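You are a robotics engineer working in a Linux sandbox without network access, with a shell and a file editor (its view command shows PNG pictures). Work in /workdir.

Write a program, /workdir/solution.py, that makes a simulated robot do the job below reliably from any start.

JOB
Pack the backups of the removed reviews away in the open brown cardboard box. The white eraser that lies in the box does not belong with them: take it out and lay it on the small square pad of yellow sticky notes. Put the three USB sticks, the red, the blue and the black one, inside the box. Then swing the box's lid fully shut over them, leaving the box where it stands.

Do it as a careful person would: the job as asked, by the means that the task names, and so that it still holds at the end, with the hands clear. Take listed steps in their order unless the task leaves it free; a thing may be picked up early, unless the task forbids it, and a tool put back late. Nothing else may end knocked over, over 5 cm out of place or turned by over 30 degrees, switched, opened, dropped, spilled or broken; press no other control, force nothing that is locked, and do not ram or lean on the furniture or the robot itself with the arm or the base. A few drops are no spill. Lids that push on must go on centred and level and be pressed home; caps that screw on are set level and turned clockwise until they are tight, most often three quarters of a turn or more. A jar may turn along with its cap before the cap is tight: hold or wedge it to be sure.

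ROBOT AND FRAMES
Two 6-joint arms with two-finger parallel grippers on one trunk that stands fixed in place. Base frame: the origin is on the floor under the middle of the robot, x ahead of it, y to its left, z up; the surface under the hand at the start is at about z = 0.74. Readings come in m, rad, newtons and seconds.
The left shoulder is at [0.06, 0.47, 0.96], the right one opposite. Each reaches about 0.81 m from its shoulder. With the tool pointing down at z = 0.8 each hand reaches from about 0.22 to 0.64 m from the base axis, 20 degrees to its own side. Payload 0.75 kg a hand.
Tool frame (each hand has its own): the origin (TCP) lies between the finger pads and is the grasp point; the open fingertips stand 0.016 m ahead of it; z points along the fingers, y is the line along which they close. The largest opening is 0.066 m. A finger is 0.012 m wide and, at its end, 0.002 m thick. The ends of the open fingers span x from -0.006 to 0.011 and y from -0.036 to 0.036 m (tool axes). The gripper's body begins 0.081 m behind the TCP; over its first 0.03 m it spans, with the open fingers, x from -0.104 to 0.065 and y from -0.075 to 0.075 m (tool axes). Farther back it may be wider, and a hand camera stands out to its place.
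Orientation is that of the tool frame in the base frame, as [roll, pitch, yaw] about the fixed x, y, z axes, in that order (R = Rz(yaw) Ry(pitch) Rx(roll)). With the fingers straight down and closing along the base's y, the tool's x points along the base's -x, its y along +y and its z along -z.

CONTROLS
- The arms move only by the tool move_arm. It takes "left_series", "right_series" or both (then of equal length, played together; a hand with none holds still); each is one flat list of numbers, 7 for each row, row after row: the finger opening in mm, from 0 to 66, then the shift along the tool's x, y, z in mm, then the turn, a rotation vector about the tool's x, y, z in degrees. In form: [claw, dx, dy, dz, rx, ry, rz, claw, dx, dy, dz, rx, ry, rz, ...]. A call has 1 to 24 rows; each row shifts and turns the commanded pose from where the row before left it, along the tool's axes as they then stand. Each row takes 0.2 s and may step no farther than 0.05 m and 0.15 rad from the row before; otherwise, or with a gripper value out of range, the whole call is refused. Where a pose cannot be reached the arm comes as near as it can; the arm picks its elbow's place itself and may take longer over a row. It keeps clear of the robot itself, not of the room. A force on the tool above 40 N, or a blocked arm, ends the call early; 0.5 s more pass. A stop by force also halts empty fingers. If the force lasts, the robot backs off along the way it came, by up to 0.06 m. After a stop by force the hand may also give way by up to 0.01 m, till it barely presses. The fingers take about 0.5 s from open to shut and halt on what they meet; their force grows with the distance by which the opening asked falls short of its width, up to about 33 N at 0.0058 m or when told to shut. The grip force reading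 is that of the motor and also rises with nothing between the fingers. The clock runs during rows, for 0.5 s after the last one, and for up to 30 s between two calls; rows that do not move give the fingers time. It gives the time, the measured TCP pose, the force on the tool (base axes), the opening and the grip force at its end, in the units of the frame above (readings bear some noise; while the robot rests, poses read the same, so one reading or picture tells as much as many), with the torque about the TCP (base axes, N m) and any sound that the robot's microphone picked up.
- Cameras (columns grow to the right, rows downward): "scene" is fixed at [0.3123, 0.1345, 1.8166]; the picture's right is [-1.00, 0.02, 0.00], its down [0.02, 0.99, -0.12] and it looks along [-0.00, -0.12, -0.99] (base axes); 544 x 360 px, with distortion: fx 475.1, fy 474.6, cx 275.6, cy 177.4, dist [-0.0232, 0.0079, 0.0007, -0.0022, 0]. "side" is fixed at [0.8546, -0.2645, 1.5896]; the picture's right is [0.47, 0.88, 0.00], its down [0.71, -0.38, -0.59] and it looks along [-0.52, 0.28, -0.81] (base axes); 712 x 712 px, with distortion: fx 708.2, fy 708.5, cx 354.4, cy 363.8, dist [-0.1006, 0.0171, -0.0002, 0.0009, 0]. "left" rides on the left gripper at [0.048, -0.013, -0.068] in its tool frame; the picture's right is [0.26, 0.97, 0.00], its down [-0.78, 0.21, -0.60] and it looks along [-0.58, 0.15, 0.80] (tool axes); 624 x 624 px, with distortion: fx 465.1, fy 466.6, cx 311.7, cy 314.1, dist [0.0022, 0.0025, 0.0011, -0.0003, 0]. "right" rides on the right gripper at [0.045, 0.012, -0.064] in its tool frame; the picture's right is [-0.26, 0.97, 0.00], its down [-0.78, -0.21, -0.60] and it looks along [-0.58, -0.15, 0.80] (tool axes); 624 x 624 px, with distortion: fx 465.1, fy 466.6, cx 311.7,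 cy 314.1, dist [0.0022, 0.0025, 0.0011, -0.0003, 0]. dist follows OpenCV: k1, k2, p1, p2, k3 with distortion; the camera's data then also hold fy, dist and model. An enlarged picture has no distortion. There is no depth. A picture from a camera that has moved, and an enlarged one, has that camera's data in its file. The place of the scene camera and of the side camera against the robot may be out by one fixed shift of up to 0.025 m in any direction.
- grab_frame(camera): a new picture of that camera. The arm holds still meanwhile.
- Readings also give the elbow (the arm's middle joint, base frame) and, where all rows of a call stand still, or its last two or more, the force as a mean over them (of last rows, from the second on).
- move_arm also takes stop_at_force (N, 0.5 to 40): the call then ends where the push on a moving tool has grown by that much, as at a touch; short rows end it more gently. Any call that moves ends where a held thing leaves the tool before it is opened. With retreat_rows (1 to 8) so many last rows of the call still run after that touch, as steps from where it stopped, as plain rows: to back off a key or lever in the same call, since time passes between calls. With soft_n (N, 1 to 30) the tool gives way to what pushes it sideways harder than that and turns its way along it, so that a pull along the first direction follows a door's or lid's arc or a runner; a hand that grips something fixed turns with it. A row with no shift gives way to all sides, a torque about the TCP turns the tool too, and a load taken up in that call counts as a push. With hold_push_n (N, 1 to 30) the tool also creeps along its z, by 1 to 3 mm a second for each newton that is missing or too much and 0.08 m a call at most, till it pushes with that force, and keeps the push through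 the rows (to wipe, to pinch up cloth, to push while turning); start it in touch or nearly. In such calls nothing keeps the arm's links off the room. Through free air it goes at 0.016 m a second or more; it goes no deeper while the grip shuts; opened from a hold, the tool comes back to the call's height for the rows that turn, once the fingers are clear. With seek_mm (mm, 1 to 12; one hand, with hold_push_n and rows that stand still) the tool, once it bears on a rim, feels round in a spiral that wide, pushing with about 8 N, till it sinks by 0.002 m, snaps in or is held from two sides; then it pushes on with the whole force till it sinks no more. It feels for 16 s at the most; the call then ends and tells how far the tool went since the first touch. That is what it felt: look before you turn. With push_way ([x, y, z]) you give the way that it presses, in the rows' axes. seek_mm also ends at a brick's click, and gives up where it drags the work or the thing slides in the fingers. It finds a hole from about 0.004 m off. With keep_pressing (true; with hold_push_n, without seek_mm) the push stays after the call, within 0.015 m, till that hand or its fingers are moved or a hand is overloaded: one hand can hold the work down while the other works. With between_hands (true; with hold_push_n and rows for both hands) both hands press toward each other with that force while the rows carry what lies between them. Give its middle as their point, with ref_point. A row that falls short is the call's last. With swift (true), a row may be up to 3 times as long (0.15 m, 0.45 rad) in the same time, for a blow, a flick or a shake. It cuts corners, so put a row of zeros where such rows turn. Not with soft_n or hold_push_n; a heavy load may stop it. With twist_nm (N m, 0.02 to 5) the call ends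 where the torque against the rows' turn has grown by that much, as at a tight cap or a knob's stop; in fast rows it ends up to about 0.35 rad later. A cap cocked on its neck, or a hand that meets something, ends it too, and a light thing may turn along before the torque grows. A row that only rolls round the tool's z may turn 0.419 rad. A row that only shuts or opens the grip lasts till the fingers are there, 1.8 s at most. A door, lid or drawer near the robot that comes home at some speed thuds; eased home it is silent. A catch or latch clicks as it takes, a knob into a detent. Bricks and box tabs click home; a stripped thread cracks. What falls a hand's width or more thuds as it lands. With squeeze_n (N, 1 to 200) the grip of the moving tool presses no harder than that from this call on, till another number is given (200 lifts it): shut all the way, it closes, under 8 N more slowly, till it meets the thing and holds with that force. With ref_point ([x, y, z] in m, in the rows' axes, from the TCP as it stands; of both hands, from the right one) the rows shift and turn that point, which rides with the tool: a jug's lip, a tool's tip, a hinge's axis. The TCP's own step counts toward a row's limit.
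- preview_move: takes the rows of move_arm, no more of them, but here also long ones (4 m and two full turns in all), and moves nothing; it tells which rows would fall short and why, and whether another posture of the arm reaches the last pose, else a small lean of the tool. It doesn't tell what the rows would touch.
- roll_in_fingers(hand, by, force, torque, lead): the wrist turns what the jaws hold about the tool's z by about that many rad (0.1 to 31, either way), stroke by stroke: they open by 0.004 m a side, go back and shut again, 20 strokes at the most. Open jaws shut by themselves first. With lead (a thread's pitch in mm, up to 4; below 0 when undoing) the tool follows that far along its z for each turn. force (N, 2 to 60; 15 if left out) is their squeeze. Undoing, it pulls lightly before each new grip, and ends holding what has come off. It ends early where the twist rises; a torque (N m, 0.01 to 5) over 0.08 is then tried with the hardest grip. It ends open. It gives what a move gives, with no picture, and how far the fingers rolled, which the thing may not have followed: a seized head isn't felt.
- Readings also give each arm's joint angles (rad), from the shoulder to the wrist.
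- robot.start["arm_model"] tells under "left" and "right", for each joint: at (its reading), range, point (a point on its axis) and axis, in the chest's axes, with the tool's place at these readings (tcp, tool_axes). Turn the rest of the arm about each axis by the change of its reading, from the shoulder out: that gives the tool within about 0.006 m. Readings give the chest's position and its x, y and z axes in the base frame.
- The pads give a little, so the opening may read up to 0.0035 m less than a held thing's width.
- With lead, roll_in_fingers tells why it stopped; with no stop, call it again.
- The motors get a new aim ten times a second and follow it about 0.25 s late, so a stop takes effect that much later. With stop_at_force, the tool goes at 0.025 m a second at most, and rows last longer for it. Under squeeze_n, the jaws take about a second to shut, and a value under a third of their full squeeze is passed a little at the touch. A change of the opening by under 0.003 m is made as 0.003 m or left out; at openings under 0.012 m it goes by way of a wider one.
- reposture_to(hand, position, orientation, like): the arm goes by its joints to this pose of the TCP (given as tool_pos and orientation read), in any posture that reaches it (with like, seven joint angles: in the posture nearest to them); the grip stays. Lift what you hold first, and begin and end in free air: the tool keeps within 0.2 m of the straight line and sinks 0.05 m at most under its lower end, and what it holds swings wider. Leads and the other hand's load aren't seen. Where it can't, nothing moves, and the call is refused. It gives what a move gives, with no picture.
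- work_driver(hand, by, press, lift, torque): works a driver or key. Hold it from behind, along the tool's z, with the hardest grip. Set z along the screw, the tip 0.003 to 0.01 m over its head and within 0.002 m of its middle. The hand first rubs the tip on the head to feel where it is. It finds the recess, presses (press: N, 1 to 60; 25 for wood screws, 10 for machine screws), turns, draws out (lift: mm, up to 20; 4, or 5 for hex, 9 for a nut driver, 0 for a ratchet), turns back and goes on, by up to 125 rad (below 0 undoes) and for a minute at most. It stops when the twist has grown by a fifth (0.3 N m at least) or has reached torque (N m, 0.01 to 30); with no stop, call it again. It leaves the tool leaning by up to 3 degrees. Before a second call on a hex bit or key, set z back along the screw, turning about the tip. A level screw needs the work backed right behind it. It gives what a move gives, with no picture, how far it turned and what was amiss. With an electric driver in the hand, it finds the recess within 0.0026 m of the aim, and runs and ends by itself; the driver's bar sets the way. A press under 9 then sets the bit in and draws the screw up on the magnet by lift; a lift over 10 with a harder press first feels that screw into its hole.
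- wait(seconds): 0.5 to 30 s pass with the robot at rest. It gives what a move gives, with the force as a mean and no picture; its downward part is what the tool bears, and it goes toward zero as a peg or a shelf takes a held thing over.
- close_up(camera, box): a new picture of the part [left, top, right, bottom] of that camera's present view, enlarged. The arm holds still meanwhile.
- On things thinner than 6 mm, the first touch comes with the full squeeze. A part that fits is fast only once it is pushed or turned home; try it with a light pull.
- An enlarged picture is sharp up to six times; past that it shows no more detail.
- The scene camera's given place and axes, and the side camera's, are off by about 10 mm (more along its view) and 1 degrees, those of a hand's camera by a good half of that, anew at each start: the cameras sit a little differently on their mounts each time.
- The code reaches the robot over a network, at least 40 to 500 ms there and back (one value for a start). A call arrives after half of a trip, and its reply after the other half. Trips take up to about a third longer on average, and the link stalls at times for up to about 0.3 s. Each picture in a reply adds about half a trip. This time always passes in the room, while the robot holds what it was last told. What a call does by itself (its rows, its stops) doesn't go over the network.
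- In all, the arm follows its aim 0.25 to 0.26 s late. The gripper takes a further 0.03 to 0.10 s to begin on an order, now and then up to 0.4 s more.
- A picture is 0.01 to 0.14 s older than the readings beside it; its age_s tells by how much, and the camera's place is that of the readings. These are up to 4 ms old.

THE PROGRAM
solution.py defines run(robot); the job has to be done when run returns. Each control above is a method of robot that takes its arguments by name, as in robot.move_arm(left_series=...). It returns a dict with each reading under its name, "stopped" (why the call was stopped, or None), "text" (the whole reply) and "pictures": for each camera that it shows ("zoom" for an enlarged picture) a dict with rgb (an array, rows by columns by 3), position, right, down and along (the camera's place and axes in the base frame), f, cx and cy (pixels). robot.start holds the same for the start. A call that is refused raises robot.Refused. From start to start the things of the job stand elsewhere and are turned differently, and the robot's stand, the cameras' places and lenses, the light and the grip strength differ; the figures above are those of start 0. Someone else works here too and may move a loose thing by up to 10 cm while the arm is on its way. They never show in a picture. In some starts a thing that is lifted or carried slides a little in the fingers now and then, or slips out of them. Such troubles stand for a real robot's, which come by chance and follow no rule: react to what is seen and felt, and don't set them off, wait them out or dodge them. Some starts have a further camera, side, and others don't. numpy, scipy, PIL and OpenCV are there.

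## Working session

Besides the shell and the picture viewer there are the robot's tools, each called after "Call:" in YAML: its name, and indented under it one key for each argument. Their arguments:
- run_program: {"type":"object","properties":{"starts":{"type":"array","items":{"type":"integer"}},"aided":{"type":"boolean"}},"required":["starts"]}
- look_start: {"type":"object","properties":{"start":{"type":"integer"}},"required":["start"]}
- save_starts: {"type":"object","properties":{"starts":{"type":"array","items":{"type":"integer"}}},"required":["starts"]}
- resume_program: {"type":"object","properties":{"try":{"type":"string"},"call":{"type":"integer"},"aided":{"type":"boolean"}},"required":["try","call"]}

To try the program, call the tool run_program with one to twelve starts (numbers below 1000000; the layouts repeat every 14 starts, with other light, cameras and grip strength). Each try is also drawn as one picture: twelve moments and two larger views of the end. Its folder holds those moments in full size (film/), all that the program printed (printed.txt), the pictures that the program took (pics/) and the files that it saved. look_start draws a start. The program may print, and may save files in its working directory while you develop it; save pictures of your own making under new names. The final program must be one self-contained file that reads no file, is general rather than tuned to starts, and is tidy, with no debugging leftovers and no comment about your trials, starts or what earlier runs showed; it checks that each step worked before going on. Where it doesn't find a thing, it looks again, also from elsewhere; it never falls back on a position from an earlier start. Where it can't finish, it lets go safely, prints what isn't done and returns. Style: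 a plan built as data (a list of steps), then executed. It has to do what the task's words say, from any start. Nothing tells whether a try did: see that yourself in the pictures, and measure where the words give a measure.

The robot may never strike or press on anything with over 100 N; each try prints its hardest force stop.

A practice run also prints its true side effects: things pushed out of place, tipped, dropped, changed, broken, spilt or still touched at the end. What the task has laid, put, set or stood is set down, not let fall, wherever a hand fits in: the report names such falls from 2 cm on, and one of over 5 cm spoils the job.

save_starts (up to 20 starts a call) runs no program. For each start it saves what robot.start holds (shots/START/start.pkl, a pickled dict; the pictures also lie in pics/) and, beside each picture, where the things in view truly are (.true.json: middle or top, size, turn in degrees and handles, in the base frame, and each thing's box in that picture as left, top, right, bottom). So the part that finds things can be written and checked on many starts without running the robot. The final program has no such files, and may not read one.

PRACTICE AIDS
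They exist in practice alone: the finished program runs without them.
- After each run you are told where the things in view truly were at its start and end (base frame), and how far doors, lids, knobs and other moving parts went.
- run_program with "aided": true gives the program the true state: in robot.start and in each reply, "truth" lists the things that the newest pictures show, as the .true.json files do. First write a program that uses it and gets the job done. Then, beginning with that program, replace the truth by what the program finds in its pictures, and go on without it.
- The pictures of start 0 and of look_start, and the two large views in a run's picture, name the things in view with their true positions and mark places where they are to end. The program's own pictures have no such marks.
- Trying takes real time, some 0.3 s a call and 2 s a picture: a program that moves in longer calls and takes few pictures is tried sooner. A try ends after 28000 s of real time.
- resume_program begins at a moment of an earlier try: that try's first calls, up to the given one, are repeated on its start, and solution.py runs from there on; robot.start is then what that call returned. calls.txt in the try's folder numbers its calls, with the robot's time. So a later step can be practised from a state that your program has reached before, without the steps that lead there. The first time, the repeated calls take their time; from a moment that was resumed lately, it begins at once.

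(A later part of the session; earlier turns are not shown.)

```bash
cd /workdir && sed -n 900,1380p solution.py
```

```text
def crowding(gap):
    """The cost of coming so near to something."""
    return np.exp(-np.maximum(gap, 0) / 0.004) * 10 + np.exp(-np.maximum(gap, 0) / 0.015) * 2 + np.maximum(-gap, 0) * 4000


def awkwardness(world, hand, q):
    """The cost of postures: barred beyond the joints' range, and worse with a straight elbow, which feels forces badly."""
    return 400 * world.strain(hand, q) + 10 * np.maximum(0.9 - q[..., 2], 0) ** 2 + 200 * np.maximum(0.6 - q[..., 2], 0) ** 2


def minimise(cost, low, high, quick, start=None):
    """Searches a box of parameters by differential evolution.  quick is a cheap part of the cost, to sift by."""
    random = np.random.default_rng(0)
    low, high = np.array(low, float), np.array(high, float)
    if start is None:
        pool = random.uniform(low, high, (8000, len(low)))
        pool = pool[np.argsort(quick(pool) + random.uniform(0, 40, 8000))[:500]]
    else:
        pool = np.clip(start + random.normal(0, 0.03, (30, len(low))) * (high - low) * (np.arange(30) > 0)[:, None], low, high)
    costs = cost(pool)
    for count in np.linspace(70, 20, 70).astype(int)[0 if start is None else 55:]:
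        order = np.argsort(costs)[:count]
        pool, costs = pool[order], costs[order]
        leader, one, other = (pool[random.integers(n, size=count)] for n in (count // 4, count, count))
        young = pool + random.uniform(0.4, 0.9, (count, 1)) * (leader - pool + one - other) * (random.random(pool.shape) < 0.85)
        young = np.where(young < low, (pool + low) / 2, np.where(young > high, (pool + high) / 2, young))
        hopeful = np.flatnonzero(quick(young) < costs)
        if len(hopeful):
            young_costs = cost(young[hopeful])
            better = young_costs < costs[hopeful]
            pool[hopeful[better]], costs[hopeful[better]] = young[hopeful[better]], young_costs[better]
    return pool[costs.argmin()], costs.min()


class Roadmap:
    """Finds a way between two postures that is clear of things, short, low, and keeps a load over the desk."""

    def __init__(self, room, begin, end, opening):
        self.room, self.opening, self.ends = room, opening, np.stack([begin, end])
        self.end_marks, self.end_gaps = self.marks(self.ends), self.gap(self.ends)

    def marks(self, q):
        """Where the fingertips and the far end of the gripper are."""
        return apply(self.room.world.links(self.room.hand, q)[2], [TIP, (-0.08, 0, -0.1)])

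    def gap(self, q):
        return np.minimum(self.room.gaps(q, self.opening).min(-1), self.room.height(q, self.opening) - 0.03)

    def lack(self, q):
        """How much clearance is lacking.  Less of it is asked for near the ends."""
        away = length(self.marks(q)[:, None] - self.end_marks).max(-1)
        return np.maximum(np.minimum(0.035, (self.end_gaps + 0.25 * away).min(-1) - 0.003) - self.gap(q), 0)

    def leg_lack(self, a, b):
        return self.lack(np.linspace(a, b, 2 + int(np.abs(b - a) @ (0.6, 0.6, 0.35, 0.2, 0.2, 0.08) / 0.02))).max()

    def toll(self, q):
        """What it costs to turn a corner in these postures, in metres of way."""
        x, _, z = self.marks(q)[:, 0].T
        over_the_edge = np.maximum(0.33 - x, 0) * (len(self.room.load) > 0)
        unknown = np.maximum(x - max(self.end_marks[:, 0, 0].max(), 0.5), 0)
        return (0.05 + 0.05 * awkwardness(self.room.world, self.room.hand, q) + 0.5 * np.maximum(z - DESK - 0.15, 0)
                + 2 * over_the_edge + 5 * unknown)

    def corners(self, route):
        """Clear postures round a route; those round the straight way are lifted."""
        world, hand, count = self.room.world, self.room.hand, 300
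        near = route[RANDOM.integers(1, len(route) - 1, count // 2)] if len(route) > 2 else np.zeros((0, 6))
        q = route[0] + np.clip(RANDOM.uniform(-0.4, 1.4, (count - len(near), 1)), 0, 1) * (route[-1] - route[0])
        lift = RANDOM.uniform(0, 0.2, (len(q), 1))
        raised = world.joints(hand, moved(world.links(hand, q)[2], lift * UP))
        q = np.where(world.strain(hand, raised)[:, None] == 0, raised, q - lift * (0, 2.2, -1, 0, 0, 0))
        q = np.vstack([near, q])
        q += RANDOM.normal(0, 1, q.shape) * RANDOM.uniform(0, 0.15, (len(q), 1)) * (0.6, 0.6, 1.2, 1.5, 1.5, 1.5)
        q = q[world.strain(hand, q) == 0]
        return q[self.lack(q) < 0.003][:70]

    def cheapest(self, nodes):
        """The cheapest route from the first node to the second, and its lack.  Only promising legs are checked."""
        marks, tolls, lacks = self.marks(nodes), self.toll(nodes), {}
        costs = length(marks[:, None] - marks).max(-1) + (tolls[:, None] + tolls) / 2
        while True:
            before, route = dijkstra(costs, indices=1, return_predecessors=True)[1], [0]
            while route[-1] != 1:
                route.append(before[route[-1]])
            legs = [tuple(sorted(leg)) for leg in zip(route, route[1:])]
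            leg = min(set(legs) - set(lacks), default=None)
            if leg is None:
                return nodes[route], max(lacks[leg] for leg in legs)
            lacks[leg] = self.leg_lack(*nodes[list(leg)])
            costs[leg] = costs[leg[::-1]] = costs[leg] + 60 * lacks[leg]

    def path(self):
        """The corners of the way and its end."""
        route, lack = self.ends, self.leg_lack(*self.ends)
        for search in range(8):
            if lack == 0 and len(route) == 2 or search > 1 and lack < 0.002 * (search - 1):
                return list(route[1:])
            route, lack = self.cheapest(np.vstack([self.ends, route[1:-1], self.corners(route)]))
        raise Failed(f"the {self.room.hand} arm has no clear way")


def pointing_down(yaw, lean=(0.0, 0.0)):
    """Tool rotations with the fingers down and the wrist leaning toward the base's x and y by lean."""
    lean = np.asarray(lean, float)
    tilt = np.stack([-lean[..., 1], lean[..., 0], np.zeros(lean.shape[:-1])], -1)
    return turn(tilt) @ about(2, yaw) @ about(1, np.pi)


def plan_view(world, hand, points, distance, roll=None, lowest=DESK + 0.28):
    """Joint angles at which the hand's camera sees the points from above, clear of the fingers."""
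    middle, mount = np.mean(points, axis=0), world.mount[hand]
    room = Room(world, hand) if "box" in world else None

    def joints(p):
        rotation = pointing_down(p[:, 0], p[:, 1:3])
        ray = np.c_[p[:, 3:5], np.ones(len(p))]
        aim = apply(mount, ray / length(ray)[:, None] * p[:, 5:6] * distance)
        return world.joints(hand, pose(middle - (rotation @ aim[..., None])[..., 0], rotation))

    def quick(p):
        q = joints(p)
        tool = world.links(hand, q)[2]
        seen = apply(inverse(tool @ mount), points)
        x, y = np.moveaxis(seen[..., :2] / np.maximum(seen[..., 2:], 0.01), -1, 0)
        outside = np.maximum(np.maximum(np.abs(x), np.abs(y)) - 0.58, 0) + np.maximum(np.minimum(np.abs(x) - 0.2, y + 0.28), 0)
        sight = tool[:, :3, 3] + tool[:, :3, :3] @ mount[:3, 3] - middle
        return (awkwardness(world, hand, q) / 4 + 30 * outside.mean(-1) + 200 * np.maximum(lowest - tool[:, 2, 3], 0)
                + 100 * np.maximum(0.24 - tool[:, 0, 3], 0) + 6 * (length(sight[:, :2]) / length(sight)) ** 2
                + 2 * length(p[:, 1:3]) ** 2 + 3 * (p[:, 5] - 1) ** 2 + 3 * np.abs(q[:, 5] - (roll or 0)) * (0.1 if roll is None else 1))

    def cost(p):
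        return quick(p) + (crowding(room.gaps(joints(p), 0.066).min(-1) - 0.03) if room and lowest < DESK + 0.27 else 0)

    return joints(minimise(cost, (-np.pi, -0.6, -0.6, -0.3, -0.5, 0.8), (np.pi, 0.6, 0.6, 0.3, 0.1, 1.6), quick)[0][None])[0]


APPROACH = np.array([0.0, 0.2, 0.55, 1.0])    # shares of the way up from a grip or a set-down that are checked


def fingertips(opening):
    """The outer corners of the two fingertips, in the tool frame."""
    return TIP + cuboid((-0.005, -1), (0.005, 1))[:, [0, 1, 1]] * np.stack(
        np.broadcast_arrays(1, np.asarray(opening) / 2 + 0.002, 0), -1)[..., None, :]


def column(world, hand, tool, offset):
    """Joint angles along the straight way from the tool's poses to those shifted by offset."""
    return world.joints(hand, moved(tool[:, None], APPROACH[:, None] * offset[:, None]))


def hold(along, pitch, height=0.002):
    """A thing's pose in the tool frame, gripped so far along it with the fingers so much pitched."""
    tip = np.stack(np.broadcast_arrays(along, 0, height + 0.005 * np.abs(np.sin(pitch))), -1)
    return pose(TIP) @ inverse(pose(tip, about(1, np.pi + pitch)))


class Stance:
    """A tool pose at a thing's level, and the straight way up from it."""

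    tool = offset = rise = None

    def above(self, height):
        return moved(self.tool, self.offset * height / self.rise)


class Grasp(Stance):
    """The best way for a hand to take a thing: tool pose, opening, way up, and the thing's pose in the hand."""

    def __init__(self, world, hand, name, pitch=None, start=None):
        size, room = SIZE[name], Room(world, hand, ignore=[name], inside=world.in_box(world[name]))
        rise = self.rise = 0.095 if room.inside else 0.07
        pitch = self.pitch = pitch if start is None else start.pitch
        self.yaw = world[name][2] if start is None else start.yaw + wrap(world[name][2] - start.yaw, np.pi)
        frame = pose(world.frame(name)[:3, 3], about(2, self.yaw))

        def unpack(p):
            side, along, across, skew, tilt, roll, spare = p[:, :7].T
            height = (size[1] + spare + 0.004) / 2 * np.abs(np.sin(roll))
            grip = hold(along, tilt, height)
            tool = frame @ pose(np.outer(across, (0, 1, 0)), about(2, np.pi * (side > 0)))
            tool = tool @ pose(np.c_[along, 0 * along, height], about(2, skew) @ about(0, roll))
            return tool @ pose(-np.c_[along, 0 * along, height]) @ inverse(grip), size[1] + spare, np.c_[p[:, 7:], 0 * side + rise], grip

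        def quick(p):
            tool, _, offset, _ = unpack(p)
            _, along, across, skew, tilt, roll, spare = p[:, :7].T
            free = (spare - size[1] * (1 / np.cos(skew) - 1)) / 2 - np.abs(across) - 0.005 * np.abs(np.sin(skew))
            sideways = np.abs(np.einsum("nk,nk->n", offset, tool[:, :3, 1])) * size[2] / rise
            upper_tip = (size[1] + spare / 2 + 0.002) * np.abs(np.sin(roll)) / size[2]    # how high on the thing it grips
            return (awkwardness(world, hand, column(world, hand, tool, offset)).max(-1) + 0.6 * crowding(free - sideways)
                    + (along / 0.012) ** 2 + (across / 0.008) ** 2 + (skew / 0.25) ** 2 + 6 * upper_tip ** 2 + 60 * upper_tip ** 4
                    + (tilt / 0.6) ** 2 + (0 if pitch is None else (tilt - pitch) ** 2 / 0.05) + (length(p[:, 7:]) / 0.05) ** 2)

        def cost(p):
            tool, opening, offset, _ = unpack(p)
            gaps = room.gaps(column(world, hand, tool, offset), opening[:, None]).min(1)
            return quick(p) + crowding(gaps) @ (1, 1, 1, 0.6)

        limit = np.array([1, 0.35 * size[0], 0.008, 0.33, 0.8, 0.3, 0.03, 0.06, 0.06])
        self.p, self.cost = minimise(cost, np.where(np.arange(9) == 6, 0.008, -limit), limit, quick, start and start.p)
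        self.tool, self.opening, self.offset, self.grip = (part[0] for part in unpack(self.p[None]))


class Drag(Stance):
    """The best way to slide a thing out of a tight place with the shut fingertips: behind it if they fit, else on its top."""

    opening = 0.0

    def __init__(self, world, hand, name, start=None):
        size, room = SIZE[name], Room(world, hand, ignore=[name], inside=world.in_box(world[name]))
        rise = self.rise = 0.085 if room.inside else 0.06
        frame = world.frame(name)

        def grasp_after(stroke):
            after = world.copy()
            after.lay(name, moved(frame, stroke))
            return Grasp(after, hand, name).cost if after.in_box(after[name], size[1] / 2) == room.inside else np.inf

        def tips(p):
            ahead = self.stroke / length(self.stroke)
            return frame[:3, 3] + p[:, :2] @ (-ahead, np.cross(UP, ahead)) + size[2] / 2 * UP

        def unpack(p):
            return pose(tips(p), pointing_down(p[:, 2], p[:, 3:5])) @ pose(-TIP), np.c_[p[:, 5:], 0 * p[:, 0] + rise]

        def joints(p):
            tool, offset = unpack(p)
            return np.concatenate([column(world, hand, end, offset) for end in (tool, moved(tool, self.stroke))], 1)

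        def quick(p):
            behind = (np.abs(seen_from(frame, tips(p))) - np.array(size) / 2)[:, :2].max(-1)
            return (awkwardness(world, hand, joints(p)).max(-1) + ((behind - 0.008) / 0.005) ** 2 + (p[:, 1] / 0.008) ** 2
                    + (length(p[:, 3:5]) / 0.5) ** 2 + (length(p[:, 5:]) / 0.05) ** 2)

        if start is None:
            strokes = 0.032 * about(2, np.arange(8) * np.pi / 4)[:, :, 0]
            costs = [grasp_after(stroke) for stroke in strokes]
            self.stroke, self.grasp_cost = strokes[np.argmin(costs)], min(costs)
        else:
            self.stroke = start.stroke
        limit = np.array([0.045, 0.02, np.pi, 0.7, 0.7, 0.06, 0.06])
        self.p, self.cost = minimise(lambda p: quick(p) + crowding(room.gaps(joints(p), 0.0).min(1)) @ (1, 1, 1, 0.3),
                                     np.r_[0, -limit[1:]], limit, quick, start and start.p)
        self.tool, self.offset = (part[0] for part in unpack(self.p[None]))


class SetDown(Stance):
    """The best way to lay a held thing on the pad, in the box or on the desk for the other hand.

    Without a grip, it also chooses how the fingers had best be pitched against the thing.
    """

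    def __init__(self, world, hand, name, target, grip=None, start=None):
        size, room = SIZE[name], Room(world, hand, ignore=[name, target], inside=target == "box")
        body = skin(cuboid(*upright(full_size(name))), 0.018)
        self.opening = size[1] + 0.007
        if target == "box":
            frame, span, rise = world.frame("box") @ pose(FLOOR * UP), (0.055, 0.035), 0.095
            room.things += [(stick, world.frame("box") @ world.reserved[stick]) for stick, _ in room.things
                            if stick in world.reserved and not world.in_box(world[stick])]
        elif target == "pad":
            frame, span, rise = world.frame("pad") @ pose(SIZE["pad"][2] * UP), (0.004, 0.004), 0.06
        else:
            frame, span, rise = pose((0.44, 0.0, DESK)), (0.085, 0.25), 0.06
        helper = world.chain[other_hand(hand)].shoulder

        def unpack(p):
            held = hold(0.0, p[:, 7]) if grip is None else np.broadcast_to(grip, (len(p), 4, 4))
            tool = frame @ pose(p[:, :3] * (1, 1, 0), about(2, p[:, 2]) @ about(1, p[:, 3]) @ about(0, p[:, 4])) @ inverse(held)
            lowest = np.minimum(apply(tool @ held, cuboid(*upright(size)))[..., 2].min(-1),
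                                apply(tool, fingertips(size[1]))[..., 2].min(-1))
            return moved(tool, np.outer(frame[2, 3] - lowest, UP)), np.c_[p[:, 5:7], 0 * lowest + rise], held

        def preference(p):
            """The middle of the pad or the box; on the desk a place near the other hand."""
            if target != "desk":
                return length(p[:, :2] / span) ** 2 * (1 if target == "pad" else 0.2)
            point = apply(frame, p[:, :3] * (1, 1, 0))
            toward = (helper - point)[:, :2]
            cramped = np.maximum(0.08 - block_distance(seen_from(world.frame("box"), point), *upright(SIZE["box"])), 0)
            return (40 * np.maximum(length(toward) - 0.55, 0) + (cramped / 0.02) ** 2
                    + 2 * np.sin(p[:, 2] - np.arctan2(toward[:, 1], toward[:, 0])) ** 2)

        def quick(p):
            tool, offset, _ = unpack(p)
            return (awkwardness(world, hand, column(world, hand, tool, offset)).max(-1) + preference(p)
                    + (length(p[:, 3:5]) / 0.17) ** 2 + (length(p[:, 5:7]) / 0.05) ** 2 + (p[:, 7] / 0.5) ** 2)

        def gaps(p):
            tool, offset, held = unpack(p)
            return room.gaps(column(world, hand, tool, offset), self.opening, apply(held, body)[:, None]).min(1)

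        weights, limit = (1, 1, 1, 0.3 if room.inside else 2), np.array([*span, 4.0, 0.4, 0.4, 0.05, 0.05, 0.7 * (grip is None)])
        self.p, self.cost = minimise(lambda p: quick(p) + crowding(gaps(p)) @ weights, -limit, limit, quick, start)
        self.tool, self.offset, held = (part[0] for part in unpack(self.p[None]))
        self.place, self.pitch, self.rise = self.tool @ held, self.p[7], rise


def keep_room(world):
    """Shares out the box's floor among the sticks, so that the first ones leave room for the last."""
    world.reserved = {}
    for name in 2 * [name for name in STICKS[::-1] if name in world]:
        nearest = nearest_hand(world[name])
        down = SetDown(world, nearest, name, "box")
        if down.cost > 12:
            down = min(down, SetDown(world, other_hand(nearest), name, "box"), key=lambda down: down.cost)
        world.reserved[name] = inverse(world.frame("box")) @ down.place


def reaches(world, hand, name):
    return length(world[name][:2] - world.chain[hand].shoulder[:2]) < 0.78


def plan_route(world, name, target, hands):
    """Chooses the hand, its grasp and where it takes the thing: to the target, or to the desk for the other hand."""
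    options, hands = [], sorted(hands, key=lambda hand: hand != nearest_hand(world[name]))

    def route(hand, place):
        grasp = Grasp(world, hand, name, SetDown(world, hand, name, place).pitch)
        return grasp, SetDown(world, hand, name, place, grasp.grip)

    for hand in hands:
        if reaches(world, hand, name) and reaches(world, hand, target):
            grasp, down = route(hand, target)
            options.append((grasp.cost + down.cost, hand, grasp, target))
            if down.cost < 8 and grasp.cost < 14:
                return options[-1][1:]
    for hand in hands if len(hands) > 1 else ():
        if reaches(world, hand, name) and reaches(world, other_hand(hand), target):
            grasp, down = route(hand, "desk")
            if grasp.cost + down.cost + 6 < min([np.inf] + [option[0] for option in options]):
                after = world.copy()
                after.lay(name, down.place)
                second = Grasp(after, other_hand(hand), name).cost + SetDown(after, other_hand(hand), name, target).cost
                options.append((grasp.cost + down.cost + second + 2, hand, grasp, "desk"))
    if not options:
        raise Failed(f"the {name} or the {target} is out of reach")
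    return min(options, key=lambda option: option[0])[1:]


class LidSweep:
    """The best way for the shut fingers to push the lid from behind along its arc: joint angles on the way."""

    def __init__(self, world, hand):
        self.hand, box, room, first = hand, world.frame("box"), Room(world, hand), max(world["box"][3], 0.15)
        fingers = np.vstack([FINGER, FINGER * (1, -1, 1)])
        fingers = fingers[fingers[:, 2] > -0.045]

        def tools(p, angles):
            lid = box @ lid_frame(angles)
            share = (angles / LID_OPEN)[:, None]
            lean = p[:, None, 3:5] * share + p[:, None, 5:7] * (1 - share)
            rotation = pointing_down(np.repeat(p[:, 2], len(angles)), lean.reshape(-1, 2)).reshape(len(p), -1, 3, 3)
            tip = apply(lid, np.c_[p[:, 0], -p[:, 1], 0 * p[:, 0]]).swapaxes(0, 1)
            tool = pose(tip, rotation) @ pose(-TIP)
            local = apply(np.float32(inverse(lid) @ tool), np.float32(fingers))
            depth = np.where(local[..., 1] > LID[0][1] - 0.003, -local[..., 2], 0).max(-1)
            return moved(tool, depth[..., None] * lid[:, :3, 2]), depth

        def way(p, count):
            angles = np.linspace(first, 0, count)
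            tool, depth = tools(p, angles)
            behind = moved(tool[:, :1], 0.022 * (box @ lid_frame(first))[:3, 2])
            poses = np.concatenate([behind, tool, moved(tool[:, -1:], 0.04 * UP)], 1)
            return world.joints(hand, poses), np.r_[first, angles, 0], depth

        def quick(p):
            q = world.joints(hand, pose(apply(box @ lid_frame(first), np.c_[p[:, 0], -p[:, 1], 0 * p[:, 0] + 0.03]),
                                        pointing_down(p[:, 2], p[:, 3:5])) @ pose(-TIP))
            return (400 * world.strain(hand, q) + (p[:, 0] / 0.04) ** 2 + ((p[:, 1] - 0.11) / 0.008) ** 2
                    + (length(p[:, 3:5]) / 0.6) ** 2 + (length(p[:, 5:7]) / 0.4) ** 2)

        def cost(p):
            q, angles, depth = way(p, 5)
            far = room.points(q, 0.0)[1]
            local = apply(np.float32(inverse(box @ lid_frame(angles))), far)
            gap = np.minimum(block_distance(local, *LID).min((1, 2)), block_distance(far, *PLATFORM).min((1, 2)))
            return (quick(p) + awkwardness(world, hand, q).max(-1) + 10 * np.abs(np.diff(q, axis=1)).max((1, 2)) ** 2
                    + crowding(gap - 0.01) + (depth.max(-1) / 0.012) ** 2)

        self.p, self.cost = minimise(cost, (-0.06, 0.09, -np.pi, -0.9, -0.9, -0.7, -0.7), (0.06, 0.12, np.pi, 0.9, 0.9, 0.7, 0.7), quick)
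        q = way(self.p[None], 2 + int(first / 0.16))[0][0]
        self.behind, self.arc, self.above = q[0], q[1:-1], q[-1]

# ---------------------------------------------------------------- moving

class Stopped(Failed):
    """The robot ended a move early."""


class Arm:
    """Drives one arm along paths of joint angles, allowing for the friction and softness of its joints."""

    def __init__(self, robot, world, hand, arms):
        self.robot, self.world, self.hand, self.chain, self.arms = robot, world, hand, world.chain[hand], arms
        self.note(robot.start)
        self.aim, self.goal, self.opening = self.read, self.q, 0.066
        self.sense = np.zeros(6)    # the way each joint last moved, -1 to 1
        self.trim = np.zeros(6)     # what is added to the commands to cancel the joints' lasting errors

    def note(self, reply):
        self.read = read_tool(reply, self.hand)
        self.q = self.chain.solve(self.read)
        self.width = reply[self.hand + "_gripper_width"]

    @property
    def tool(self):
        return self.world.true_tool(self.hand, self.read)

    def command(self, q):
        """The pose to ask for so that the joints come to rest at q.  The shoulder's drag and sag grow with the reach."""
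        reach = self.chain.upper * np.sin(q[1]) + self.chain.fore * np.sin(q[1] + q[2])
        drag = np.array([0.003, 0.004 + 0.033 * reach, 0.006, 0.003, 0.004, 0.004])
        return self.chain.tool(q + drag * self.sense - (0, 0.027 * reach, 0, 0, 0, 0) + self.trim)

    def play(self, aims, still=0):
        """Sends the commanded poses as rows."""
        aims = list(aims)
        aims += [aims[-1] if aims else self.aim] * still
        for first in range(0, len(aims), 24):
            series = []
            for aim in aims[first:first + 24]:
                step = inverse(self.aim) @ aim
                series += [1000 * self.opening, *(1000 * step[:3, 3]), *np.degrees(rotation_vector(step[:3, :3]))]
                self.aim = aim
            reply = self.robot.move_arm(**{self.hand + "_series": [float(value) for value in series]})
            self.note(reply)
            if reply["stopped"]:
                for arm in self.arms.values():
                    arm.note(reply)
                    arm.aim = arm.read
                raise Stopped(reply["stopped"])

    def follow(self, path, pace=0.04, still=0):
        """Goes through the joint angles.  Near full reach friction alone can stop it by force: it goes on while it gets on."""
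        before, left = self.q, np.inf
        while True:
            try:
                return self.sweep(path, pace, still)
            except Stopped as stop:
                if "force" not in str(stop) or self.q[2] > 0.9 or length(path[-1] - self.q) > left - 0.01:
                    raise
            passed = length(np.vstack([before, path]) - self.q).argmin()
            path, pace, left = path[min(passed, len(path) - 1):], min(pace, 0.015), length(path[-1] - self.q)

    def sweep(self, path, pace, still):
        """Goes through the joint angles in one sweep that eases in and out, at most pace metres a row."""
        path = np.vstack([self.q, path])
        fine = np.vstack([np.linspace(a, b, 25)[1:] for a, b in zip(path, path[1:])])
        aims, before = [self.aim], self.q
        for q in fine:
            self.sense = np.clip(self.sense + (q - before) / 0.002, -1, 1)
            aims.append(self.command(q))
            before = q
        aims = np.array(aims)
        steps = inverse(aims[:-1]) @ aims[1:]
        effort = np.maximum(length(steps[:, :3, 3]) / pace, length(rotation_vector(steps[:, :3, :3])) / min(4 * pace, 0.13))
        effort = np.r_[0, np.cumsum(effort + 1e-9)]
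        rows = int(np.ceil(effort[-1] + 1.2 * min(effort[-1] / 2, 1)))
        speed = np.minimum(np.minimum(np.arange(rows) + 1, rows - np.arange(rows)) / 2, 1) if rows > 2 else np.ones(rows)
        places = np.interp(np.cumsum(speed) / speed.sum() * effort[-1], effort, np.arange(len(effort)))
        whole = np.minimum(places.astype(int), len(steps) - 1)
        self.goal = path[-1]
        self.play([between(aims[k], aims[k + 1], place - k) for k, place in zip(whole, places)], still)

    def miss(self):
        """How far the fingertips and the gripper's body are from where they should be."""
        marks = apply(self.chain.tool(np.stack([self.q, self.goal])), [TIP, (0, 0.07, -0.08), (0, -0.07, -0.08)])
        return marks[0] - marks[1]

    def settle(self, within=0.001):
        """Corrects what is left of the error, in free air."""
        for _ in range(5):
            if length(self.miss()).max() < within:
                break
            error = self.goal - self.q
            agreed = np.sign(error) * self.sense > 0.5
            self.trim = np.clip(self.trim + np.clip(error, -0.02, 0.02) * np.where(agreed, 0.8, 0.3), -0.035, 0.035)
            self.follow([self.goal], still=1)
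```

```bash
cd /workdir && sed -n 1380,1870p solution.py
```

```text
            self.follow([self.goal], still=1)

    def line(self, tool, pace=0.02, still=1):
        """Takes the tool straight to a true pose."""
        poses = np.array([between(self.tool, tool, k / 4) for k in range(1, 5)])
        self.follow(self.world.joints(self.hand, poses), pace, still)

    def travel(self, q, room, pace):
        """Goes round what is in the way to these joint angles."""
        for corner in Roadmap(room, self.q, q, max(self.opening, self.width)).path() if room else [q]:
            self.follow([corner], pace, int(np.array_equal(corner, q)))

    def descend(self, tool):
        """Goes straight down to a true pose in short stages, and no farther if the arm is held back."""
        begin = self.tool
        stages = int(np.ceil(length(tool[:3, 3] - begin[:3, 3]) / 0.028))
        for stage in range(1, stages + 1):
            self.line(between(begin, tool, stage / stages), 0.012, 0)
            if self.miss()[0, 2] > 0.014:
                raise Failed("the hand was held back on its way down")

    def touch_down(self, tool, press=0.001):
        """Goes the last millimetres down till the tool is there or rests on something.  Returns the height left."""
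        trim = self.trim.copy()
        self.line(moved(tool, -press * UP), 0.006)
        for _ in range(2):
            short = self.miss()[0, 2]
            if short < press + 0.0012:
                break
            self.trim += (self.goal - self.q) * min(1, 0.004 / short)
            self.follow([self.goal], still=1)
            if self.miss()[0, 2] > short - 0.0008:
                break
        self.trim = trim
        return self.miss()[0, 2] - press

    def grip(self, opening, rows=3):
        """Sets the fingers' opening while the arm rests without pushing any way."""
        self.opening, self.sense = opening, np.zeros(6)
        for _ in range(3):
            with contextlib.suppress(Stopped):
                return self.play([self.command(self.q)], rows - 1)



# ---------------------------------------------------------------- the job

SURVEY_ROLLS = np.radians([40, 110, -40, -110])
ANY_LID = np.radians([105, 80, 55, 30, 0])
SHUT = np.radians(2.5)
CRAMPED = 16          # the cost from which a grasp is too tight to try


class Job:
    """The steps of the job.  Each one checks its result and raises Failed if it does not hold."""

    def __init__(self, robot):
        self.robot, self.world = robot, World(robot.start)
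        self.arms = {}
        for hand in HANDS:
            self.arms[hand] = Arm(robot, self.world, hand, self.arms)
        self.load = {}       # hand: the thing it holds and that thing's pose in the tool frame
        self.way_out = {}    # hand: the pose to go back up to from a tight place
        self.missing = {}    # thing: the point near which it was lost from sight
        self.refuted = {}    # thing: the point at which a camera looked for it in vain
        self.fallen = {}     # thing that slipped: the tries left to take it up again, wherever it landed
        self.scenes = []     # the scene camera's pictures with the arms parked
        self.handled = {"eraser"}    # things that cannot lie on the desk where they did at the start
        self.parked, self.calibrated = set(), set()
        self.box_found, self.bound_for = False, None

    # ------------------------------------------------------------ looking

    def look(self, camera):
        """A new picture, with the robot's own parts and their load masked."""
        world = self.world
        view = View(camera, self.robot.grab_frame(camera=camera)["pictures"][camera], world.cast[camera])
        if camera not in HANDS:
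            for hand, arm in self.arms.items():
                view.hide(apply(inverse(world.camera(view)), arm_hull(world, hand, arm.q)), 9)
            return view
        width, lens = self.arms[camera].width, inverse(world.mount[camera])
        if camera not in world.mounted and camera not in self.load:
            world.fit_mount(view, width)
        view.hide(apply(inverse(world.mount[camera]), finger_corners(width)), 7)
        if camera in self.load:
            name, grip = self.load[camera]
            grip = fit_grip(view, name, lens, grip)
            self.load[camera] = name, grip
            view.hide(apply(lens @ grip, cuboid(*upright(full_size(name)))), 15)
        return view

    def view_from_above(self, hand, points, distance, roll=None):
        if hand not in self.load:
            self.arms[hand].opening = 0.066
        self.go(hand, plan_view(self.world, hand, points, distance, roll))
        return self.look(hand)

    def overview(self):
        """Pictures of the fixed cameras, with both arms out of the way."""
        self.park()
        views = [self.look(camera) for camera in self.world.fixed]
        self.scenes.append(views[0])
        return views

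    def find_box(self, lids):
        """Finds the box afresh, from the fixed cameras and a hand above it."""
        world, fixed = self.world, self.overview()
        spots = [spot for spot in map(world.brown_spot, fixed) if spot is not None]
        spots += [np.array([0.42, y, DESK + 0.08]) for y in (0.05, 0.25, -0.2)]
        for spot, roll in itertools.product(spots, (0.7, -0.7)):
            view = self.view_from_above(nearest_hand(spot + 0.08), spot + cuboid([-0.08] * 3, [0.08] * 3), 0.4, roll)
            for state in world.box_guesses([view] + fixed, lids):
                kept = world.copy()
                world.begin("box", state, (0.05, 0.05, 0.15, 0.06 if len(lids) == 1 else 0.2))
                if world.fuse_box(view, 100) and (sum(world.fuse_box(other, 60) for other in fixed) or roll < 0):
                    self.box_found = True
                    return fixed
                world.restore(kept)
        raise Failed("the box was not found")

    def calibrate(self, hand):
        """Views the box with the wrist turned several ways, which pins down the arm's errors."""
        if hand in self.calibrated:
            return
        world, agreed = self.world, 0
        for roll in SURVEY_ROLLS:
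            view = self.view_from_above(hand, world.corners("box"), 0.36, roll)
            agreed += world.fuse_box(view, 90)
        if agreed < 2 or hand not in world.mounted:
            self.box_found = False
            raise Failed(f"the {hand} hand's pictures do not agree with the box")
        self.calibrated.add(hand)

    def check_box(self, view):
        """Takes the box in again, allowing for a nudge.  Raises Failed if the picture shows it elsewhere."""
        shows_lid = view.read[2, 3] > DESK + 0.3
        self.world.loosen("box", (0.002, 0.002, 0.02, 0.04 * shows_lid))
        fused, misfit = self.world.fuse_box(view), self.world.box_misfit(view)
        if misfit > (0.25 if fused else 0.12) and self.refute("box"):
            self.box_found = False
            raise Failed("the box or its lid is not where it was")

    def confirm(self, view, name):
        """Finds a thing anew in a picture, by its outline or else by its colour.

        Returns how far it lies from where it was; if it is gone, forgets it and returns None.
        """
        world, before = self.world, self.world[name]
        kept = world.copy()
        world.loosen(name, (0.004, 0.004, 0.06, 0))
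        if not world.fuse_thing(view, name):
            world.restore(kept)
            state, share = world.best_cover(view, name)
            if not self.seek(view, name, before, 0.12):
                if share > 0.5:
                    world.begin(name, state, ROUGH_PLACE)
                elif not world.concealed(view, name) and self.refute(name):
                    self.lose(name)
                    return None
        return length(world[name][:2] - before[:2])

    def refute(self, name):
        """Notes that a picture does not show a thing in its place.  False if that was so before and it was there after all."""
        before, self.refuted[name] = self.refuted.get(name), self.world.corners(name).mean(0)
        return before is None or length(self.refuted[name] - before) > 0.012

    def lose(self, name, near=None):
        self.missing[name] = self.world[name] if near is None else near
        self.world.forget(name)

    def may_lie(self, name, view, state):
        """Whether a find can be trusted.  On the desk, that of a thing that has been elsewhere has to be new."""
        world = self.world
        if view.camera not in HANDS and name in self.refuted and length(state[:2] - self.refuted[name][:2]) < 0.02:
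            return False
        if world.floor_at(state, name) > 0:
            return name in self.handled or name in self.missing
        return name not in self.handled or len(self.scenes) > 1 and world.changed_at(self.scenes[0], self.scenes[-1], name, state)

    def seek(self, view, name, near=None, radius=np.inf):
        """Looks for a thing in a picture, so near to a point or else round where it was lost."""
        def possible(state):
            return (near is None or length(state[:2] - near[:2]) < radius) and self.may_lie(name, view, state)

        roughly = view.camera in HANDS and name in self.handled
        return self.world.spot(view, name, self.missing.get(name) if near is None else near, possible, roughly)

    def locate(self, name):
        """Unless its place is known, looks for a thing: over the whole desk, then part by part from where it was lost."""
        world, last = self.world, self.missing.get(name)
        if not self.box_found:
            self.find_box(ANY_LID)
        if name in world:
            return
        for view in self.overview():
            if view.camera == "scene":
                self.check_box(view)
            if self.seek(view, name):
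                return
        places = list(apply(world.frame("box"), [(0, 0, 0), (0, 0.19, 0), (0, -0.14, 0), (0.16, 0, 0), (-0.16, 0, 0)]))
        places += [np.array([x, y, DESK]) for x in (0.34, 0.54) for y in (0.22, -0.18, 0.42, -0.38)]
        if last is not None:
            places = sorted(places + [np.r_[last[:2], DESK]], key=lambda place: length(place[:2] - last[:2]))
        for place in places:
            hand = nearest_hand(place + 0.08)
            self.calibrate(hand)
            if self.seek(self.view_from_above(hand, place + cuboid((-0.08, -0.08, 0), (0.08, 0.08, 0.01)), 0.33), name):
                return
        raise Failed(f"the {name} was not found")

    def lies_on(self, name, target):
        if target == "box":
            return self.world.in_box(self.world[name], 0.005)
        return length(self.world[name][:2] - self.world[target][:2]) < 0.012

    # ------------------------------------------------------------ moving

    def travel(self, hand, q):
        room = Room(self.world, hand, *self.load.get(hand, ())) if "box" in self.world else None
        self.arms[hand].travel(q, room, 0.028 if hand in self.load else 0.04)

    def go(self, hand, q):
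        """Takes a hand to these joint angles, once the other one is out of the way."""
        self.park([other_hand(hand)])
        self.parked.discard(hand)
        self.travel(hand, q)

    def park(self, hands=HANDS):
        for hand in hands:
            if hand not in self.parked:
                side = np.sign(self.world.chain[hand].shoulder[1])
                place = (0.38, 0.46 * side, 0.92) if hand in self.load else (0.27, 0.47 * side, 1.08)
                self.travel(hand, self.world.joints(hand, pose(place, pointing_down(0.0))))
                self.parked.add(hand)

    def come_up(self, hand):
        """Leaves a tight place by the way the hand came in."""
        if hand in self.way_out:
            self.arms[hand].line(self.way_out[hand], 0.015)
            del self.way_out[hand]

    def come_down(self, hand, name, stance):
        """Comes down on a thing in stages, looking and planning again at each.  Returns the last plan."""
        world, arm = self.world, self.arms[hand]
        arm.opening = stance.opening
        self.go(hand, world.joints(hand, stance.above(stance.rise)))
        for height in (0.03, SIZE[name][2] + 0.003):
            view = self.look(hand)
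            if hand not in self.way_out:
                self.check_box(view)
            strayed = self.confirm(view, name)
            if strayed is None:
                raise Failed(f"the {name} is not under the hand")
            if strayed > 0.015:
                raise Failed(f"the {name} lies {strayed:.2f} m from where it was")
            stance = type(stance)(world, hand, name, start=stance)
            arm.opening = stance.opening
            if hand not in self.way_out:
                arm.line(stance.above(stance.rise))
                arm.settle(0.003)
            self.way_out[hand] = stance.above(stance.rise)
            arm.descend(stance.above(height))
            arm.settle()
        return stance

    def drag(self, hand, name, drag):
        """Slides a thing along with the fingertips and looks where it has got to."""
        arm, drag = self.arms[hand], self.come_down(hand, name, drag)
        arm.touch_down(drag.tool, 0.0)
        self.way_out[hand] = moved(drag.above(drag.rise), drag.stroke)
        arm.line(moved(drag.tool, drag.stroke), 0.004)
        self.come_up(hand)
        self.world.lay(name, moved(self.world.frame(name), 0.8 * drag.stroke))
        self.look_again(hand, name)

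    def look_again(self, hand, name):
        """Looks at a thing that the hand has just left."""
        self.arms[hand].grip(0.04, 1)
        view = self.look(hand)
        self.check_box(view)
        self.confirm(view, name)
        return view

    def pick(self, hand, name, grasp):
        """Grips and lifts a thing, and looks how it sits in the fingers."""
        arm, grasp = self.arms[hand], self.come_down(hand, name, grasp)
        if arm.touch_down(grasp.tool) > SIZE[name][2]:
            raise Failed(f"the fingers were stopped above the {name}")
        arm.grip(0.0)
        if min(abs(arm.width + 0.001 - side) for side in SIZE[name][1:]) > 0.0025:
            width = arm.width
            arm.grip(max(grasp.opening, width + 0.006))
            self.lose(name)
            raise Failed(f"the fingers closed to {1000 * width:.0f} mm on the {name}")
        self.load[hand] = name, grasp.grip
        self.handled.add(name)
        self.come_up(hand)
        self.check_hold(hand)
        self.look(hand)

    def check_hold(self, hand):
        """Raises Failed, and notes where it went, if the fingers have lost their load."""
        arm = self.arms[hand]
        if hand in self.load and arm.width < 0.005:
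            name, _ = self.load.pop(hand)
            self.fallen[name] = 3
            self.lose(name, arm.tool[:3, 3])
            raise Failed(f"the {name} slipped out of the fingers")

    def place(self, hand, target):
        """Carries the held thing over, looks at the target again, sets the thing down and looks where it lies."""
        world, arm, (name, grip) = self.world, self.arms[hand], self.load[hand]
        down = SetDown(world, hand, name, target, grip)
        self.go(hand, world.joints(hand, down.above(down.rise)))
        self.check_hold(hand)
        view = self.look(hand)
        self.check_box(view)
        strayed = self.confirm(view, target) if target == "pad" else 0
        if strayed is None or strayed > 0.02:
            raise Failed(f"the {target} is not where it was")
        grip = self.load[hand][1]
        down = SetDown(world, hand, name, target, grip, down.p)
        arm.line(down.above(down.rise))
        arm.settle(0.003)
        self.way_out[hand] = down.above(down.rise)
        arm.descend(down.above(0.016))
        arm.settle(0.0015)
        if arm.touch_down(down.tool) > 0.02:
            raise Failed(f"the {name} was stopped above the {target}")
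        self.check_hold(hand)
        del self.load[hand]
        self.fallen.pop(name, None)
        arm.grip(max(down.opening, arm.width + 0.007))
        world.lay(name, arm.tool @ grip)
        self.come_up(hand)
        view = self.look_again(hand, name)
        if target == "pad":
            self.confirm(view, target)

    def recover(self):
        """After a failure: notes a lost load and brings the hands up into free air."""
        for hand, arm in self.arms.items():
            with contextlib.suppress(Failed, self.robot.Refused):
                arm.play([], 2)
                self.check_hold(hand)
            with contextlib.suppress(Failed, self.robot.Refused):
                self.come_up(hand)

    def let_go(self):
        """Gives up: lays down what a hand still holds and takes the hands away."""
        for hand in list(self.load):
            with contextlib.suppress(Failed, self.robot.Refused):
                self.place(hand, "desk")
        self.recover()
        with contextlib.suppress(Failed, self.robot.Refused):
            self.park()

    # ------------------------------------------------------------ steps

    def survey(self):
        """Finds the box and the things, and the left arm's errors."""
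        fixed = self.find_box([LID_OPEN])
        self.calibrate("left")
        for view, name in itertools.product(fixed, ("pad", "eraser") + STICKS):
            if name not in self.world:
                self.seek(view, name)

    def revisit(self, name):
        """Takes a close look at a thing from above."""
        self.locate(name)
        hand = nearest_hand(self.world[name] + 0.08)
        self.calibrate(hand)
        view = self.view_from_above(hand, self.world.corners(name)[:8], 0.3)
        if self.confirm(view, name) is None:
            raise Failed(f"the {name} is not where it was")

    def share_out(self):
        keep_room(self.world)

    def take(self, name, target, hands):
        """Picks a thing up with the hand that suits, or slides it if it lies too tight for that."""
        world = self.world
        if world["box"][3] < 0.8 * LID_OPEN and (target == "box" or world.in_box(world[name])):
            self.box_found = False
            raise Failed("the lid is not open")
        hand, grasp, self.bound_for = plan_route(world, name, target, hands)
        self.calibrate(hand)
        if grasp.cost > CRAMPED:
            drags = {helper: Drag(world, helper, name) for helper in HANDS if reaches(world, helper, name)}
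            helper, drag = min(drags.items(), key=lambda item: item[1].cost + 0.3 * item[1].grasp_cost)
            if drag.grasp_cost + 3 < Grasp(world, helper, name).cost:
                self.calibrate(helper)
                return self.drag(helper, name, drag)
        self.pick(hand, name, Grasp(world, hand, name, start=grasp))

    def put(self, name, target):
        """Lays a thing on the pad or in the box, by way of the desk if no one hand reaches both."""
        hands = HANDS
        for _ in range(6):
            self.locate(target)
            if not self.load:
                self.locate(name)
                if self.lies_on(name, target):
                    if not self.fallen.get(name):
                        return
                    self.fallen[name] -= 1
                self.take(name, target, hands)
            for hand in list(self.load):
                self.place(hand, self.bound_for)
                hands = HANDS if self.bound_for == target else (other_hand(hand),)
        raise Failed(f"the {name} does not stay where it is laid")

    def inspect(self, names, target):
        """Looks again at things that were put away, and puts right any that is no longer in its place."""
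        world = self.world
        self.locate(target)
        hand = nearest_hand(world[target] + 0.08)
        self.calibrate(hand)
        view = self.view_from_above(hand, world.corners(target)[:8], 0.3)
        self.check_box(view)
        for name in (target,) * (target != "box") + names:
            if name in world:
                self.confirm(view, name)
        for name in names:
            self.put(name, target)

    def shut(self):
        """Pushes the lid over from behind, eases it home and looks whether it is shut."""
        world = self.world
        for press in (0.003, 0.008, 0.014):
            self.locate("box")
            sweep = min((LidSweep(world, hand) for hand in HANDS), key=lambda sweep: sweep.cost + 3 * (sweep.hand not in self.calibrated))
            hand, arm = sweep.hand, self.arms[sweep.hand]
            if hand not in self.calibrated:
                self.calibrate(hand)
                sweep = LidSweep(world, hand)
            arm.opening = 0.0
            self.go(hand, sweep.behind)
            self.check_box(self.look(hand))
            arm.settle(0.003)
            self.way_out[hand] = world.links(hand, sweep.above)[2]
            world.set_lid(0.0)
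            arm.follow(sweep.arc[:-1], 0.012)
            arm.follow(sweep.arc[-1:], 0.002)
            arm.touch_down(world.links(hand, sweep.arc[-1])[2], press)
            self.come_up(hand)
            if self.measure_lid(hand) < SHUT:
                return
        raise Failed(f"the lid stands {np.degrees(world['box'][3]):.0f} degrees open")

    def measure_lid(self, hand):
        world = self.world
        world.loosen("box", (0.003, 0.003, 0.03, 0.1))
        for roll in (0.7, -0.7):
            world.fuse_box(self.view_from_above(hand, world.corners("box"), 0.3, roll), 40)
        return world["box"][3]


PLAN = [
    ("find the box and the things", Job.survey, ()),
    ("look at the pad", Job.revisit, ("pad",)),
    ("lay the eraser on the pad", Job.put, ("eraser", "pad")),
    ("choose the sticks' places in the box", Job.share_out, ()),
    ("put the red stick in the box", Job.put, ("red stick", "box")),
    ("put the blue stick in the box", Job.put, ("blue stick", "box")),
    ("put the black stick in the box", Job.put, ("black stick", "box")),
    ("see that the three sticks are in the box", Job.inspect, (STICKS, "box")),
    ("shut the lid", Job.shut, ()),
    ("see that the eraser is on the pad", Job.inspect, (("eraser",), "pad")),
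    ("take the hands clear", Job.park, ()),
]
ATTEMPTS = 10


def run(robot):
    job = Job(robot)
    for index, (text, step, arguments) in enumerate(PLAN):
        for _ in range(ATTEMPTS):
            try:
                step(job, *arguments)
                break
            except (Failed, robot.Refused) as problem:
                print(f"{text}: {problem}")
                job.recover()
        else:
            job.let_go()
            print("Not done: " + "; ".join(text for text, _, _ in PLAN[index:]))
            return
    print("Done: the eraser is on the pad, the sticks are in the box and the lid is shut.")
```

```bash
cd /workdir && cat sub.py; cat build.py; awk 'length>128 {print FILENAME": "FNR": "length": "$0}' src/[1-6]0_*.py
```

```text
def sub(f,pairs):
    s=open(f).read()
    for a,b in pairs:
        assert s.count(a)==1,(f,a,s.count(a))
        s=s.replace(a,b)
    open(f,'w').write(s)
def block(f,a,b,new):
    s=open(f).read();i=s.index(a);j=s.index(b,i+1) if b else len(s)
    open(f,'w').write(s[:i]+new+s[j:])
import sys,glob,re
# usage: build.py dev|final [tail files...]   (dev keeps the lines that end in #DEV)
mode=sys.argv[1];tail=sys.argv[2:]
files=sorted(glob.glob('src/[1-5]0_*.py'))+(tail or sorted(glob.glob('src/[6-9]0_*.py')))
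s=''.join(open(f).read() for f in files)
if mode=='final':s=''.join(l for l in s.splitlines(True) if not l.rstrip().endswith('#DEV'))
else:s+='\n'+open('src/dev.py').read()
open('solution.py' if mode!='lib' else 'lib.py','w').write(s)
src/20_vision.py: 235: 130:         jacobian = np.stack([edge_errors(draw(mean + root @ (z + 1e-3 * e)), matches) - errors for e in np.eye(len(z))], 1) / 1e-3
src/30_world.py: 278: 132:         nearest = min(block_distance(lens, *upright(SIZE["box"])), block_distance(seen_from(lid_frame(self["box"][3]), lens), *LID))
src/40_plan.py: 237: 137:                 + 2 * length(p[:, 1:3]) ** 2 + 3 * (p[:, 5] - 1) ** 2 + 3 * np.abs(q[:, 5] - (roll or 0)) * (0.1 if roll is None else 1))
src/40_plan.py: 290: 137:             return tool @ pose(-np.c_[along, 0 * along, height]) @ inverse(grip), size[1] + spare, np.c_[p[:, 7:], 0 * side + rise], grip
src/40_plan.py: 299: 130:                     + (along / 0.012) ** 2 + (across / 0.008) ** 2 + (skew / 0.25) ** 2 + 6 * upper_tip ** 2 + 60 * upper_tip ** 4
src/40_plan.py: 403: 129:         weights, limit = (1, 1, 1, 0.3 if room.inside else 2), np.array([*span, 4.0, 0.4, 0.4, 0.05, 0.05, 0.7 * (grip is None)])
src/40_plan.py: 494: 137:         self.p, self.cost = minimise(cost, (-0.06, 0.09, -np.pi, -0.9, -0.9, -0.7, -0.7), (0.06, 0.12, np.pi, 0.9, 0.9, 0.7, 0.7), quick)
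src/60_job.py: 139: 130:         return name not in self.handled or len(self.scenes) > 1 and world.changed_at(self.scenes[0], self.scenes[-1], name, state)
src/60_job.py: 399: 138:             sweep = min((LidSweep(world, hand) for hand in HANDS), key=lambda sweep: sweep.cost + 3 * (sweep.hand not in self.calibrated))
```

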